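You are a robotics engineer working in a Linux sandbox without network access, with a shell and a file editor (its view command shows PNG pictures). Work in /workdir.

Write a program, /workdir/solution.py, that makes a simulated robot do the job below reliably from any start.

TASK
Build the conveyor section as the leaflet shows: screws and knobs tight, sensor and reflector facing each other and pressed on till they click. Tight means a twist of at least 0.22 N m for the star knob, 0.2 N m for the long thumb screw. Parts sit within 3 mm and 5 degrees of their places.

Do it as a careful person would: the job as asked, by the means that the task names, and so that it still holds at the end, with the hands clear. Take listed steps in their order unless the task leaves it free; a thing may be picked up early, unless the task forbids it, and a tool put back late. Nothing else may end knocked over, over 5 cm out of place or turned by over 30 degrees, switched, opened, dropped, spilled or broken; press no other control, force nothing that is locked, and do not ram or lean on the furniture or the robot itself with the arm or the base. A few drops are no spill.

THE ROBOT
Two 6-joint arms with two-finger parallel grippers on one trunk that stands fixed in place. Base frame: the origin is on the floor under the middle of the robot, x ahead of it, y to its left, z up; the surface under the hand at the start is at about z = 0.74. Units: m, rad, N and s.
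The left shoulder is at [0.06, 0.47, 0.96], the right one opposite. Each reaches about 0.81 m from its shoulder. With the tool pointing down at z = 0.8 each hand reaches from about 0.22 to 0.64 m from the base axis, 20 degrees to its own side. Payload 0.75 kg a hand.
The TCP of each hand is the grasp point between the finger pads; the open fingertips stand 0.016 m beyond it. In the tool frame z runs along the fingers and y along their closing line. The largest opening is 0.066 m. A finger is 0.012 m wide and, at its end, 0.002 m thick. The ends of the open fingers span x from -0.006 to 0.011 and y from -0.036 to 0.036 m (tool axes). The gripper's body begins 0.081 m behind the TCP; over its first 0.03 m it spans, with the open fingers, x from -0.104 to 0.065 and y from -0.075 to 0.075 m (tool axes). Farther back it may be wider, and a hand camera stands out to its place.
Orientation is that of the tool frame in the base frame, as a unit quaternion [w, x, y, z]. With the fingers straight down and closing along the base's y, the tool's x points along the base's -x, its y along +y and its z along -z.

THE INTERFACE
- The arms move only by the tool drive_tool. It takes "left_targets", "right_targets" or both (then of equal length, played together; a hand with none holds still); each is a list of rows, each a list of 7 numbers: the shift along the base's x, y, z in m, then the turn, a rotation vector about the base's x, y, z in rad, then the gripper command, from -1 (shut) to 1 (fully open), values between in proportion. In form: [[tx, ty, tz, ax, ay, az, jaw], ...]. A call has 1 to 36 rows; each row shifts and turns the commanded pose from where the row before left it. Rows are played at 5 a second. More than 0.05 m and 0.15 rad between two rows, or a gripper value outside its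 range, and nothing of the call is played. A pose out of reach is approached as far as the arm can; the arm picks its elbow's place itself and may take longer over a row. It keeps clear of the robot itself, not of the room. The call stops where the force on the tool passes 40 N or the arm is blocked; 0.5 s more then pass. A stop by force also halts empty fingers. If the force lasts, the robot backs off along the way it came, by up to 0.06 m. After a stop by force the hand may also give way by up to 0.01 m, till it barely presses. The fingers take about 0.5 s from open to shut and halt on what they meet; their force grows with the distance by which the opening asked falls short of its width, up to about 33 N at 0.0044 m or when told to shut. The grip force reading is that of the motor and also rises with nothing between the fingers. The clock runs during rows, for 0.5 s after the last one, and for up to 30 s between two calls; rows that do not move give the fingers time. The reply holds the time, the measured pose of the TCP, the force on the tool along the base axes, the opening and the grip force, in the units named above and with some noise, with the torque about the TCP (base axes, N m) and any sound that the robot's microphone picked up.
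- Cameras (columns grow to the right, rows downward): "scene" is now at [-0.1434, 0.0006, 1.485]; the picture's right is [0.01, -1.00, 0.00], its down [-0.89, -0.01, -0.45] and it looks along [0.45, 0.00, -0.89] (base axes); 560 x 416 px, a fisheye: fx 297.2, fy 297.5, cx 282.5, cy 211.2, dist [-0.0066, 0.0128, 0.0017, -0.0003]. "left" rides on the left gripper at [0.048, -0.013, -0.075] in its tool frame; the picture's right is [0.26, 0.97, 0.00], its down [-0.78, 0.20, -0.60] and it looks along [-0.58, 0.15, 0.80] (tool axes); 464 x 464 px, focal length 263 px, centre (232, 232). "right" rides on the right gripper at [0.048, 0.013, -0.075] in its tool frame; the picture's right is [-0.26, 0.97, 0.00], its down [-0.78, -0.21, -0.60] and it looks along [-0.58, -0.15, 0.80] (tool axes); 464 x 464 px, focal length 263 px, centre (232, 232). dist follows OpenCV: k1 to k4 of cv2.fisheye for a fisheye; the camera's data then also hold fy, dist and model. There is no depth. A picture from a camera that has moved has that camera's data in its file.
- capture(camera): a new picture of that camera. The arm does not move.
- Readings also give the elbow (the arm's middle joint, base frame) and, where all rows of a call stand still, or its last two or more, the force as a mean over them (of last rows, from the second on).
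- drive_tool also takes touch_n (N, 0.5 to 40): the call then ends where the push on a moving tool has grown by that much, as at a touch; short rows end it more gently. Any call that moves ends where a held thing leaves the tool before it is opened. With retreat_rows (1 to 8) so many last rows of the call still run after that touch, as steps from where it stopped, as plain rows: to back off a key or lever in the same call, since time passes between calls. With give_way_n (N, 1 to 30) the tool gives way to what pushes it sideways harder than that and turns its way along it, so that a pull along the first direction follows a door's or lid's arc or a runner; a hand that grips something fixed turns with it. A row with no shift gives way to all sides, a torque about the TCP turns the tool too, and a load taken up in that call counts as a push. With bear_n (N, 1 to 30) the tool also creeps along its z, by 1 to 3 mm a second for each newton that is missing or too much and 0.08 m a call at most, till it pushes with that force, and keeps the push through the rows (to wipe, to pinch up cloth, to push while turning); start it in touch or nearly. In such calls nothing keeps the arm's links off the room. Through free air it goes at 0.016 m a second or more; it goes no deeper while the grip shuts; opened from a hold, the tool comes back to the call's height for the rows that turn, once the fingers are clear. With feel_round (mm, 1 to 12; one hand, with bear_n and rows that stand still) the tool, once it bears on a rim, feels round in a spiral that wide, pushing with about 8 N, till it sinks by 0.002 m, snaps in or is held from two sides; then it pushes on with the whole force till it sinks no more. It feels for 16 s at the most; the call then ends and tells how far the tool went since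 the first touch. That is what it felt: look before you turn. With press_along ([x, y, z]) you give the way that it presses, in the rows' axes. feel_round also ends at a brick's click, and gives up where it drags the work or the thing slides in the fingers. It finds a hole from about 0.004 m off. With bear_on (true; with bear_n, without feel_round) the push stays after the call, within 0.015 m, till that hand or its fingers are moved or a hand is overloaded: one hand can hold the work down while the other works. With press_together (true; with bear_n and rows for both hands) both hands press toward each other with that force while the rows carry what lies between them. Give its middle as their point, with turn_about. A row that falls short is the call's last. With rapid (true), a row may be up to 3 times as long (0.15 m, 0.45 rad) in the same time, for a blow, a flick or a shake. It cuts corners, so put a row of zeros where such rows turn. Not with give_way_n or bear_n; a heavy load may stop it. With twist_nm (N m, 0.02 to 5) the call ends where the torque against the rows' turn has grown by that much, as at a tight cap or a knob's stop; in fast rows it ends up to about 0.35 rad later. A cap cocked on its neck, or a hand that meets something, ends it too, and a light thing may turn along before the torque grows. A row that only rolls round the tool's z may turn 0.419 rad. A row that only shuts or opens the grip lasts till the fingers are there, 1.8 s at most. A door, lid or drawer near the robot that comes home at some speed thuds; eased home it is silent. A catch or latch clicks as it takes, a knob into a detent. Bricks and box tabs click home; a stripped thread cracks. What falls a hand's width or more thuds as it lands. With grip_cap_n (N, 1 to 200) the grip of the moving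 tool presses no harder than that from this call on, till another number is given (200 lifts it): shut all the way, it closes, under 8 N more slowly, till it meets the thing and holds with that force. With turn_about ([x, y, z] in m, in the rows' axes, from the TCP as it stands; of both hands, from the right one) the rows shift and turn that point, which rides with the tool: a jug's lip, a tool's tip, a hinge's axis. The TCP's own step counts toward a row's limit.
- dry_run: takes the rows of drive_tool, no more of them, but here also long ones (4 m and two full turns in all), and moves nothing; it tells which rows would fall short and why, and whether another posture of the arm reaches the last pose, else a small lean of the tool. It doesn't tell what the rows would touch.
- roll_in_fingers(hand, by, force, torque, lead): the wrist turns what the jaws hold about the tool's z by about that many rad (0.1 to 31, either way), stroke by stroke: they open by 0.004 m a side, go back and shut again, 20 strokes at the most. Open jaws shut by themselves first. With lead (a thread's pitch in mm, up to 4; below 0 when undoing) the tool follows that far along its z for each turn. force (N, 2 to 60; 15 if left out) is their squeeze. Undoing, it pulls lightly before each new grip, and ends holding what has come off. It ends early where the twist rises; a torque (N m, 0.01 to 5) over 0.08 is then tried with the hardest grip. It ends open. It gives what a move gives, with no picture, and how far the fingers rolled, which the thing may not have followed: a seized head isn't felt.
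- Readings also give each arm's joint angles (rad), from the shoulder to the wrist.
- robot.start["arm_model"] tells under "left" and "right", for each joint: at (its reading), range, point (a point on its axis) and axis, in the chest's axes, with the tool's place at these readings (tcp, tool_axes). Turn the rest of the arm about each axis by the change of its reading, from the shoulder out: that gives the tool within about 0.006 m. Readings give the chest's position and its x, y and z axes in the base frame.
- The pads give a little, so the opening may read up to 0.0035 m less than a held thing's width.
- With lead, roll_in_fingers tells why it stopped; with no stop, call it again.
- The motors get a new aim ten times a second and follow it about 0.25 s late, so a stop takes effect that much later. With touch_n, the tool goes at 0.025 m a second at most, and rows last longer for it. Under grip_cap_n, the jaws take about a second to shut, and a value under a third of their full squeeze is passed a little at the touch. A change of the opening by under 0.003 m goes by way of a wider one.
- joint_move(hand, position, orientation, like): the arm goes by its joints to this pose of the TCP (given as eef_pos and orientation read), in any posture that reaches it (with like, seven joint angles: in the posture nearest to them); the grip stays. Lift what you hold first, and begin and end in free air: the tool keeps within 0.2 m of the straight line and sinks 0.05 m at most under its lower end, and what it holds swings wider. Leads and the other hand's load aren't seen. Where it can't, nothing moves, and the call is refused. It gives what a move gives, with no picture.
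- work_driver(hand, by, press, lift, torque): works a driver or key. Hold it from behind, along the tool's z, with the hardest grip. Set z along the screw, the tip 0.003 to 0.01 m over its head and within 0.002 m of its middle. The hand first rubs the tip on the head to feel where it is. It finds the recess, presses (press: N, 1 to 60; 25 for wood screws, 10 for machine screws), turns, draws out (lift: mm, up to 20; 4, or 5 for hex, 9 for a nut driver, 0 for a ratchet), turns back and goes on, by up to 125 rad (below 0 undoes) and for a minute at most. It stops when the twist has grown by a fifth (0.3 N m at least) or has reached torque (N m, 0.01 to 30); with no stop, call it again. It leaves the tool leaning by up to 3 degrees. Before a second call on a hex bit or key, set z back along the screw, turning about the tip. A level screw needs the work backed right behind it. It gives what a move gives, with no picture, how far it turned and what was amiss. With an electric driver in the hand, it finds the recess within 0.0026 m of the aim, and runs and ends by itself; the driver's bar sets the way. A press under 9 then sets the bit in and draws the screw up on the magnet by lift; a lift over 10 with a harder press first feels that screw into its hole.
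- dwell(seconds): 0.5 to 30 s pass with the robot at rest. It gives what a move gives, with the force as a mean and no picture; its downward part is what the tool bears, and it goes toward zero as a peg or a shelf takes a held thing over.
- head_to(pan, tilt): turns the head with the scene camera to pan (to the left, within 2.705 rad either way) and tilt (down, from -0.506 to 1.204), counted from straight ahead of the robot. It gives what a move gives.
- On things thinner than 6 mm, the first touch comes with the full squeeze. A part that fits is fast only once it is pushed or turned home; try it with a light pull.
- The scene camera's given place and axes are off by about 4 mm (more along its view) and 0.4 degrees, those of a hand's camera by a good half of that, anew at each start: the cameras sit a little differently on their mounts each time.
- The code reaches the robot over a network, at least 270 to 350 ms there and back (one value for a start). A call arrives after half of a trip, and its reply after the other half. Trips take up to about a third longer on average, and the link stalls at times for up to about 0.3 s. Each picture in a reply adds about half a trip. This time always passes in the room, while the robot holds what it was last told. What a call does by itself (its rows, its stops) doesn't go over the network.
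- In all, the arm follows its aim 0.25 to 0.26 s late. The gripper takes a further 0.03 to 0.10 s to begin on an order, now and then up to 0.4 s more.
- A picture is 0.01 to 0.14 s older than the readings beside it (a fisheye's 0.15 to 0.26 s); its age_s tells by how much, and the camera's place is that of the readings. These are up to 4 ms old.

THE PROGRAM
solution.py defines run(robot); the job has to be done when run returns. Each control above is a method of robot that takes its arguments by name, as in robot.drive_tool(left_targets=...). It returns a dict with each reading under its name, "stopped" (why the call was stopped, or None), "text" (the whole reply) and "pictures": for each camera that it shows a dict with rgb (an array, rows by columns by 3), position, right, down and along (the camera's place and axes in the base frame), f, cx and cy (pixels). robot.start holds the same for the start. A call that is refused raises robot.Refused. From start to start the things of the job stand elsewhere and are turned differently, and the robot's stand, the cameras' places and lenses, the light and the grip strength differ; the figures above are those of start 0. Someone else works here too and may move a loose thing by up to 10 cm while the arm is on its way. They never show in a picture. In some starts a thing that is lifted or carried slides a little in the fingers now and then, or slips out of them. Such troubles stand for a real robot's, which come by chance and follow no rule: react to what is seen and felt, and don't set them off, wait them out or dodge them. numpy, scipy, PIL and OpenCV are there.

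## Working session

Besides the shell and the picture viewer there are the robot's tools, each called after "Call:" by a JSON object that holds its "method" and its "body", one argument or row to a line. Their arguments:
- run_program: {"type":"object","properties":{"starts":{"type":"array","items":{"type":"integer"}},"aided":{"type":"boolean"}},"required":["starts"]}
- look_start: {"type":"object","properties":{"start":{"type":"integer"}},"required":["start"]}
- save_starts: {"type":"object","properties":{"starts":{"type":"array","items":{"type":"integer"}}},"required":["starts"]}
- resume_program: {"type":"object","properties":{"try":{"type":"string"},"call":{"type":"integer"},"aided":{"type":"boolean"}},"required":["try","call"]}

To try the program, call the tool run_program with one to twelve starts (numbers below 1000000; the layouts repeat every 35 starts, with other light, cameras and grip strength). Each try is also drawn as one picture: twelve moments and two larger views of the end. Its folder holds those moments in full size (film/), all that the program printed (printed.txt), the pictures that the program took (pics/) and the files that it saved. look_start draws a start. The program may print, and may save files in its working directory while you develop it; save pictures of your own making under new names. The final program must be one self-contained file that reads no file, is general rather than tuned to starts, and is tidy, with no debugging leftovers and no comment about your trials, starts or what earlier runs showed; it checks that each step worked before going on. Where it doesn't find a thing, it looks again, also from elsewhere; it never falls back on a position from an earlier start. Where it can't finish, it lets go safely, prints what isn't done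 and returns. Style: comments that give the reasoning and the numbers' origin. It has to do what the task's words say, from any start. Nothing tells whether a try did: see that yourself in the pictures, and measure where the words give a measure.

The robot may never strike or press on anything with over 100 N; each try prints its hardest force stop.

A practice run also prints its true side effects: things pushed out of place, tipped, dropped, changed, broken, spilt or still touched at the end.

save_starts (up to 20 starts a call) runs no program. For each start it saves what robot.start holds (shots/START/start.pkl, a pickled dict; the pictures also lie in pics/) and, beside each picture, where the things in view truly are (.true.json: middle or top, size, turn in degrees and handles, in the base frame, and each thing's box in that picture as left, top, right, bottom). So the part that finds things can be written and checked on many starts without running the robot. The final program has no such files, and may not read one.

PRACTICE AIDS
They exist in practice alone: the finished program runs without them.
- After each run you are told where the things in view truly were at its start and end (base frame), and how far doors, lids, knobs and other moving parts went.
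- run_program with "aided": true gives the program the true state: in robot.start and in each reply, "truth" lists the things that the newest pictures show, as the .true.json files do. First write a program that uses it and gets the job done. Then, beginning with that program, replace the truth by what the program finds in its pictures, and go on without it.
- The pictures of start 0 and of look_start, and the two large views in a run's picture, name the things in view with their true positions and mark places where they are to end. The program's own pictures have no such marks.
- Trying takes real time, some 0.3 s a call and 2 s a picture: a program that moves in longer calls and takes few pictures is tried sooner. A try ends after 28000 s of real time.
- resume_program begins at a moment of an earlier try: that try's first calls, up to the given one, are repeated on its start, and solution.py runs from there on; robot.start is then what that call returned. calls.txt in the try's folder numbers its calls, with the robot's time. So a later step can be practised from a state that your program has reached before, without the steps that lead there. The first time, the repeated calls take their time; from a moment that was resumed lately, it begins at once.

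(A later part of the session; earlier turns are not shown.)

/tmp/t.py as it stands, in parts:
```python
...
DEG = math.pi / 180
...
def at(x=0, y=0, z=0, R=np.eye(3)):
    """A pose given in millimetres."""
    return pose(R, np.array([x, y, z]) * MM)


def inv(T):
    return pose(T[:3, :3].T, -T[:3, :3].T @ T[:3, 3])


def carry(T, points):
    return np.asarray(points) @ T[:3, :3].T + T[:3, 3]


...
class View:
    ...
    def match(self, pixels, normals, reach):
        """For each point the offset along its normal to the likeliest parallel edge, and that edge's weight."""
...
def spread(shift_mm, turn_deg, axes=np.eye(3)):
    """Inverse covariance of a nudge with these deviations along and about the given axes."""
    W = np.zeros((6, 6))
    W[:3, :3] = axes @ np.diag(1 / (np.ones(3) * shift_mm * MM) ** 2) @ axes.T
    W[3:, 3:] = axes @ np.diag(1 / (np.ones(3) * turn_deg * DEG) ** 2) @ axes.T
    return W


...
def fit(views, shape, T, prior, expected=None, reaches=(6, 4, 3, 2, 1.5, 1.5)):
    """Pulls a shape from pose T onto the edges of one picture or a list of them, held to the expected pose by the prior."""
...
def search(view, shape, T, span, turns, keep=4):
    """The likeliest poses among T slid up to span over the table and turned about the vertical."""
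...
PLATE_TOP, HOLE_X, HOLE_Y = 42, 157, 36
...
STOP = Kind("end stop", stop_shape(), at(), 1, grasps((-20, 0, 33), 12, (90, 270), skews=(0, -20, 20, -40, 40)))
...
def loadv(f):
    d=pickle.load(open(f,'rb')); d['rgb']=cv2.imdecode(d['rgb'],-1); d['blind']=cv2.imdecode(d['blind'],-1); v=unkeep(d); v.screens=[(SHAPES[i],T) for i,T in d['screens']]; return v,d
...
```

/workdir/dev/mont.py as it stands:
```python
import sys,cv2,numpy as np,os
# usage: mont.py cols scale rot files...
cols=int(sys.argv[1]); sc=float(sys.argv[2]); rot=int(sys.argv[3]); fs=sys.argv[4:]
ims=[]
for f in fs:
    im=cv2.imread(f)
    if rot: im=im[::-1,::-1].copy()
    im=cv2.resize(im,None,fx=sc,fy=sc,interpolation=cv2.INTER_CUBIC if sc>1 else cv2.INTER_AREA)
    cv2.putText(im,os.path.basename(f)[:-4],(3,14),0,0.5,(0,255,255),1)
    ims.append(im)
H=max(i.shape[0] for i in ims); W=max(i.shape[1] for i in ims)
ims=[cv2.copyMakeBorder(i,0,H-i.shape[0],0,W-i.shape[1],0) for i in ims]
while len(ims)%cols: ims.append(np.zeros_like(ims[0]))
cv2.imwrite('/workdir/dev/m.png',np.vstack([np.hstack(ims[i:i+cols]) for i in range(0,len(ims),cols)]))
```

```bash
cd /workdir; R=runs/033_start1036/v; awk '/checkpoint.*fitting the near thumb/{c++} c==1' runs/033_start1036/log.txt | grep -E "seated|checkpoint|stroke|straddle|tight" | cut -c1-150 | head -34; python3 dev/mont.py 3 0.6 0 $R/142.jpg $R/150.jpg $R/152.jpg $R/154.jpg $R/156.jpg $R/169.jpg
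```

```text
== checkpoint 388 fitting the near thumb screw t=767
 772.1 p129 seated end stop right score 0.78 n 189 [ 0.9  1.   0.3 -0.1 -0.1  1.1]
 881.8 p142 seated thumb screw right score 0.72 n 126 [ 0.5 -0.3 -1.6 -3.5  0.8  0. ]
== checkpoint 452 tightening the far thumb screw t=882
 888.3 p144 seated thumb screw right score 0.54 n 94 [-0.9 -0.7 -1.1 -0.2  0.3 -0. ]
   straddle [-0.   0.5 -0.4] lean [0. 0. 0.] False
 900.5 stroke 0 w 24.1 turned 5.69 0.02 [ 0.3  0.1 -1.7] [2.3 0.9 6. ] None 
 920.7 p146 seated thumb screw right score 0.52 n 94 [-0.7 -0.5 -1.  -0.2  0.4 -0. ]
   straddle [ 0.3 -0.5  0.9] lean [0. 0. 0.] False
 933.6 stroke 1 w 24.4 turned 5.68 0.04 [-0.2 -0.1 -1.4] [-3.9 -3.8  2.2] None 
   straddle [ 0.5  0.7 -0.7] lean [0. 0. 0.] True
 946.9 stroke 2 w 24.4 turned 5.69 -0.00 [-0.7  0.5 -1.6] [-0.4 -0.5  4.9] None 
   straddle [0.5 0.6 0.8] lean [0. 0. 0.] True
 960.9 stroke 3 w 24.5 turned 5.68 0.05 [-0.7  0.3 -1.4] [-2.3 -3.2  4.4] None 
   straddle [1.2 0.2 0.5] lean [0. 0. 0.] True
 976.1 stroke 4 w 24.9 turned 5.69 0.02 [-0.5  0.3 -1.3] [1.6 2.3 6.7] None 
   straddle [ 0.4 -0.1 -1.3] lean [0. 0. 0.] True
 997.0 stroke 5 w 24.8 turned 4.25 0.05 [-0.4 -0.1 -1.3] [4.4 5.2 7.7] None 
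   straddle [ 0.5  0.1 -0.3] lean [0. 0. 0.] True
1015.4 stroke 6 w 24.8 turned 4.25 0.04 [-1.2 -0.1 -1. ] [1.4 0.1 6.7] None 
   straddle [-0.7 -1.  -2. ] lean [0. 0. 0.] True
1029.5 stroke 7 w 24.9 turned 1.17 -0.35 [-0.2  1.  -0.3] [1.4 2.6 1.2] stopped in row 11 (right hand): the torq 
  tight, left 0.0
1046.3 p148 seated thumb screw right score 0.54 n 74 [-0.6  2.8 -0.1  3.2  1.3 -0.1]
== checkpoint 541 tightening the near thumb screw t=1046
1050.8 p150 seated thumb screw right score 0.49 n 84 [-1.2  0.4  0.1 -4.3  1.6 -0.1]
   straddle [0.2 0.7 1.7] lean [-5.24  0.31 -0.  ] False
1066.2 stroke 0 w 24.3 turned 5.69 0.03 [ 0.5 -2.5 -0.7] [-1.9 -3.5  2.2] None 
   straddle [-0.7 -0.2  0.2] lean [0. 0. 0.] True
TROUBLE tightening the near thumb screw the grip on the thumb screw closed to 0 mm
== checkpoint 563 tightening the near thumb screw t=1082
1084.0 p152 seated thumb screw right score 0.29 n 99 [ 0.2 -2.4 -0.1 -6.5 -3.  -0.3]
1090.8 p154 seated thumb screw right score 0.30 n 93 [ 0.9  0.7  0.1  9.2  4.  -0.5]
1092.9 p156 seated thumb screw right score 0.33 n 96 [ 0.5  1.1  0.1  9.4  3.8 -0.6]
```

View /workdir/dev/m.png

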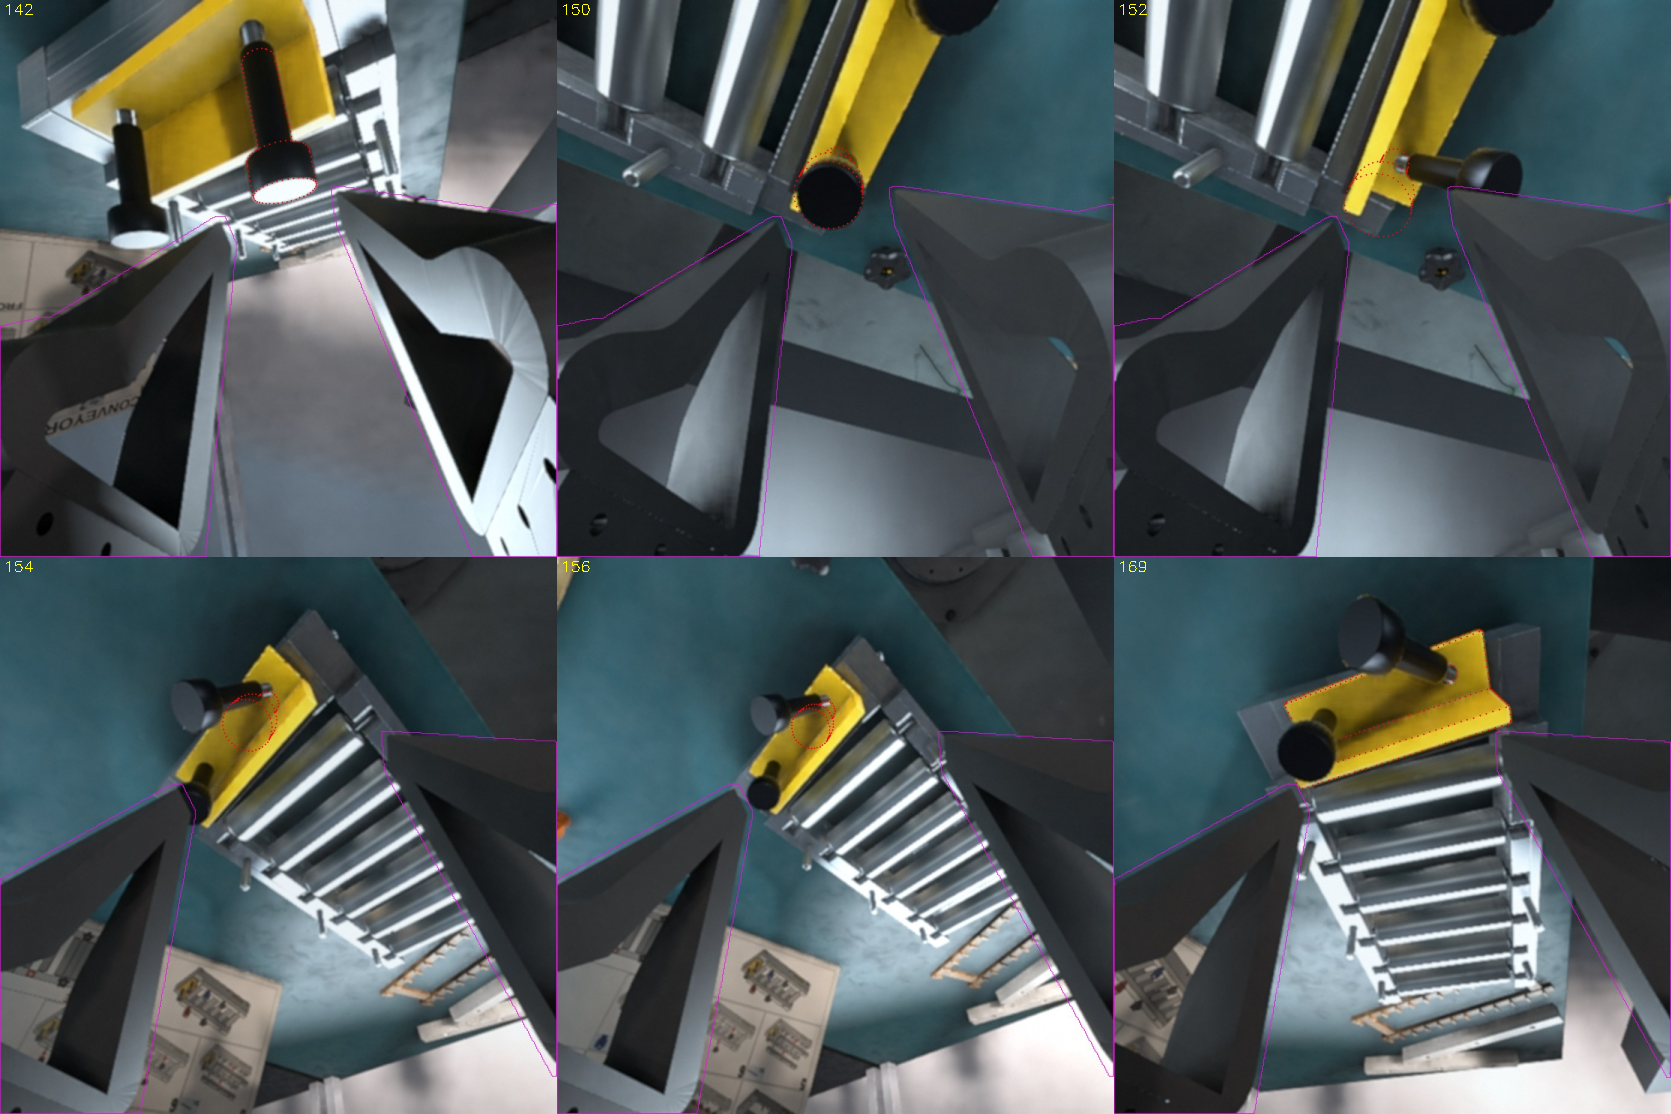

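```bash
cd /workdir; cat > dev/rp.py <<'E'
import sys,re
f,a,b=sys.argv[1],int(sys.argv[2]),int(sys.argv[3]); side=sys.argv[4]
for blk in open(f'/workdir/runs/{f}/replies.txt').read().split('\n#'):
    m=re.match(r'#?(\d+) (\w+) (.*)',blk)
    if m and a<=int(m[1])<=b:
        g=lambda k:(re.search(k+r': (.*)',blk) or [0,''])[1]
        lines=blk.split('\n')
        extra=[l[:110] for l in lines[1:] if not re.match(r'(t|left_|right_|chest|head pan)',l) and l.strip()]
        print(m[1],m[2],m[3][:50] if m[2]!='joint_move' else '',g(r'\nt'),g(side+'_eef_pos'),'F',g(side+'_wrist_force'),'w',g(side+'_gripper_width'),'q6',g(side+'_joint angles').split(',')[-1],*extra)
E
python3 dev/rp.py 033_start1036 452 482 right; cat > /tmp/x.py <<'E'
for n in (129,144,146,148,150,152,169):
    v,d=loadv('runs/033_start1036/v/%03d.pkl'%n); vf,df=loadv('runs/033_start1036/v/%03d.pkl'%(n-1))
    F=df['found']; T=F@at(HOLE_X,0,PLATE_TOP); v.screens=[(s,P) for s,P in v.screens if s is not STOP.shape]
    f=max((fit(v,STOP.shape,S,spread((4,4,1),(.5,.5,4))) for S in [T]+search(v,STOP.shape,T,0.012,np.arange(-15,16,3)*DEG)),key=lambda f:f.score)
    print(n,'%.2f'%f.score,f.count,[np.round((carry(inv(F)@f.T,(0,m*.036,0))-(0.157,m*.036,.042))*1000,1) for m in(-1,1)])
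E
cat src/p*.py dev/dbg.py /tmp/x.py > /tmp/t.py; python3 /tmp/t.py
```

```text
453 drive_tool {'right_targets': 23} 888.3 [0.4211, -0.0306, 0.886] F [-7.8, -9.3, -0.5] w 0.036 q6  -2.902] right joints allow a turn about the tool's z of: [5.934, 0.0]
455 drive_tool {'right_targets': 1} 890.2 [0.4207, -0.0305, 0.8859] F [-8.6, -10.1, -1.1] w 0.036 q6  -2.904] right joints allow a turn about the tool's z of: [5.934, 0.0]
456 drive_tool {'right_targets': 1} 891.3 [0.4224, -0.031, 0.8878] F [0.7, -1.1, -1.8] w 0.036 q6  -2.899] right joints allow a turn about the tool's z of: [5.934, -0.175]
457 drive_tool {'right_targets': 1} 892.3 [0.4214, -0.0328, 0.8826] F [6.9, 8.0, 0.5] w 0.036 q6  -2.899] right joints allow a turn about the tool's z of: [5.934, -0.175]
458 drive_tool {'right_targets': 5} 894.1 [0.4231, -0.0329, 0.8561] F [-0.9, -1.2, 1.5] w 0.036 q6  -2.899] right joints allow a turn about the tool's z of: [5.934, -0.175]
459 drive_tool {'right_targets': 1} 895.4 [0.4219, -0.0327, 0.8551] F [1.2, 2.3, 4.8] w 0.0244 q6  -2.899] right joints allow a turn about the tool's z of: [5.934, -0.175]
460 drive_tool {'right_targets': 1} 896.5 [0.422, -0.0327, 0.8551] F [2.0, 1.6, 6.8] w 0.0244 q6  -2.899] right joints allow a turn about the tool's z of: [5.934, 0.0]
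461 drive_tool {'right_targets': 14, 'rapid': True, 'twist_nm': 0 900.5 [0.4222, -0.0326, 0.8535] F [2.3, 0.9, 6.0] w 0.0241 q6  2.789] right joints allow a turn about the tool's z of: [0.175, -5.76]
462 joint_move  901.6 [0.4221, -0.0325, 0.8535] F [-0.7, -0.6, -0.3] w 0.0241 q6  2.791]
463 drive_tool {'right_targets': 1} 902.8 [0.4206, -0.0315, 0.854] F [-0.4, -0.2, -1.9] w 0.0374 q6  2.786] right joints allow a turn about the tool's z of: [0.175, -5.76]
464 drive_tool {'right_targets': 1} 903.9 [0.4203, -0.0318, 0.8586] F [-0.3, -1.3, -2.8] w 0.0374 q6  2.786] right joints allow a turn about the tool's z of: [0.175, -5.76]
465 joint_move  904.9 [0.4201, -0.0308, 0.86] F [-1.2, -1.9, -1.3] w 0.0374 q6  2.782]
466 drive_tool {'right_targets': 1} 906.2 [0.4196, -0.0315, 0.8601] F [-4.9, -5.9, -1.4] w 0.066 q6  2.782] right joints allow a turn about the tool's z of: [0.175, -5.76]
467 drive_tool {'right_targets': 5} 908.0 [0.4194, -0.0303, 0.8916] F [-1.0, -1.8, -3.6] w 0.066 q6  2.782] right joints allow a turn about the tool's z of: [0.175, -5.76]
468 joint_move  909.1 [0.4189, -0.0289, 0.8908] F [6.3, 9.0, 0.3] w 0.066 q6  2.777]
469 drive_tool {'right_targets': 36} 917.4 [0.422, -0.0322, 0.8942] F [-4.0, -4.3, -2.0] w 0.0369 q6  -1.606] right joints allow a turn about the tool's z of: [4.538, -1.396]
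470 drive_tool {'right_targets': 12} 920.7 [0.4231, -0.0331, 0.8885] F [5.1, 7.4, -1.2] w 0.0369 q6  -2.896] right joints allow a turn about the tool's z of: [5.934, 0.0]
472 drive_tool {'right_targets': 1} 922.6 [0.4229, -0.0327, 0.8869] F [-6.9, -8.6, 0.2] w 0.0369 q6  -2.896] right joints allow a turn about the tool's z of: [5.934, -0.175]
473 drive_tool {'right_targets': 1} 923.7 [0.4223, -0.0334, 0.8867] F [0.1, -0.3, 1.2] w 0.0369 q6  -2.896] right joints allow a turn about the tool's z of: [5.934, -0.175]
474 drive_tool {'right_targets': 1} 924.8 [0.4233, -0.0326, 0.886] F [-1.3, -0.9, -0.4] w 0.0369 q6  -2.896] right joints allow a turn about the tool's z of: [5.934, -0.175]
475 drive_tool {'right_targets': 5} 926.6 [0.423, -0.0323, 0.8568] F [0.6, 1.8, 1.8] w 0.0369 q6  -2.896] right joints allow a turn about the tool's z of: [5.934, -0.175]
476 drive_tool {'right_targets': 1} 927.7 [0.4231, -0.0335, 0.8563] F [5.1, 5.1, 0.2] w 0.0369 q6  -2.896] right joints allow a turn about the tool's z of: [5.934, -0.175]
477 drive_tool {'right_targets': 1} 928.9 [0.4222, -0.0322, 0.8562] F [-2.0, -1.3, -0.3] w 0.0244 q6  -2.896] right joints allow a turn about the tool's z of: [5.934, -0.175]
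478 drive_tool {'right_targets': 1} 930.0 [0.4224, -0.0323, 0.8561] F [-4.4, -4.6, 4.3] w 0.0244 q6  -2.896] right joints allow a turn about the tool's z of: [5.934, -0.175]
479 drive_tool {'right_targets': 14, 'rapid': True, 'twist_nm': 0 933.6 [0.422, -0.0323, 0.8548] F [-3.9, -3.8, 2.2] w 0.0244 q6  2.789] right joints allow a turn about the tool's z of: [0.175, -5.76]
480 joint_move  934.7 [0.4219, -0.0322, 0.8548] F [-1.7, -2.6, 0.1] w 0.0244 q6  2.796]
481 drive_tool {'right_targets': 1} 936.2 [0.4221, -0.0313, 0.8545] F [-2.8, -2.4, -1.4] w 0.0373 q6  2.793] right joints allow a turn about the tool's z of: [0.175, -5.76]
482 drive_tool {'right_targets': 14, 'rapid': True, 'twist_nm': 0 939.9 [0.4219, -0.0322, 0.8535] F [0.3, 2.3, -0.9] w 0.0373 q6  -2.882] right joints allow a turn about the tool's z of: [5.934, -0.175]
129 0.77 182 [array([ 1.8, -0.1,  0.2]), array([ 0.4, -0.1,  0.3])]
144 0.66 133 [array([ 8. , -1. ,  0.4]), array([ 1.4, -1.3,  0.5])]
146 0.62 145 [array([ 8. , -1.2,  0.2]), array([ 1.8, -1.5,  0.4])]
148 0.72 168 [array([ 7.5, -0.7,  0.2]), array([ 1.5, -0.9,  0.1])]
150 0.69 110 [array([ 5.8, -1.5,  0.6]), array([ 0. , -1.8,  0.7])]
152 0.68 112 [array([ 5.5, -1.3,  0.8]), array([-0.1, -1.5,  0.8])]
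169 0.79 187 [array([ 7. , -1.6,  0.5]), array([ 1.4, -1.8,  0.6])]
```

```bash
cd /workdir; wc -l src/*.py; ls runs | tail -20; cat mk.sh
```

```text
   141 src/p1_math.py
   342 src/p2_vision.py
   221 src/p3_parts.py
   241 src/p4_overview.py
   357 src/p5_robot.py
   327 src/p6_bench.py
   293 src/p7_hands.py
   521 src/p8_job.py
  2443 total
032_start1021
032_start1022
032_start1024
032_start1026
032_start1027
032_start1028
032_start1029
032_start1030
033_start1031
033_start1032
033_start1033
033_start1034
033_start1036
033_start1037
033_start1038
033_start1039
033_start1040
033_start1041
033_start1042
033_start1043
#!/bin/bash
# mk.sh out extra...
out=$1; shift
cat /workdir/src/p*.py /workdir/dev/dbg.py "$@" > $out
```

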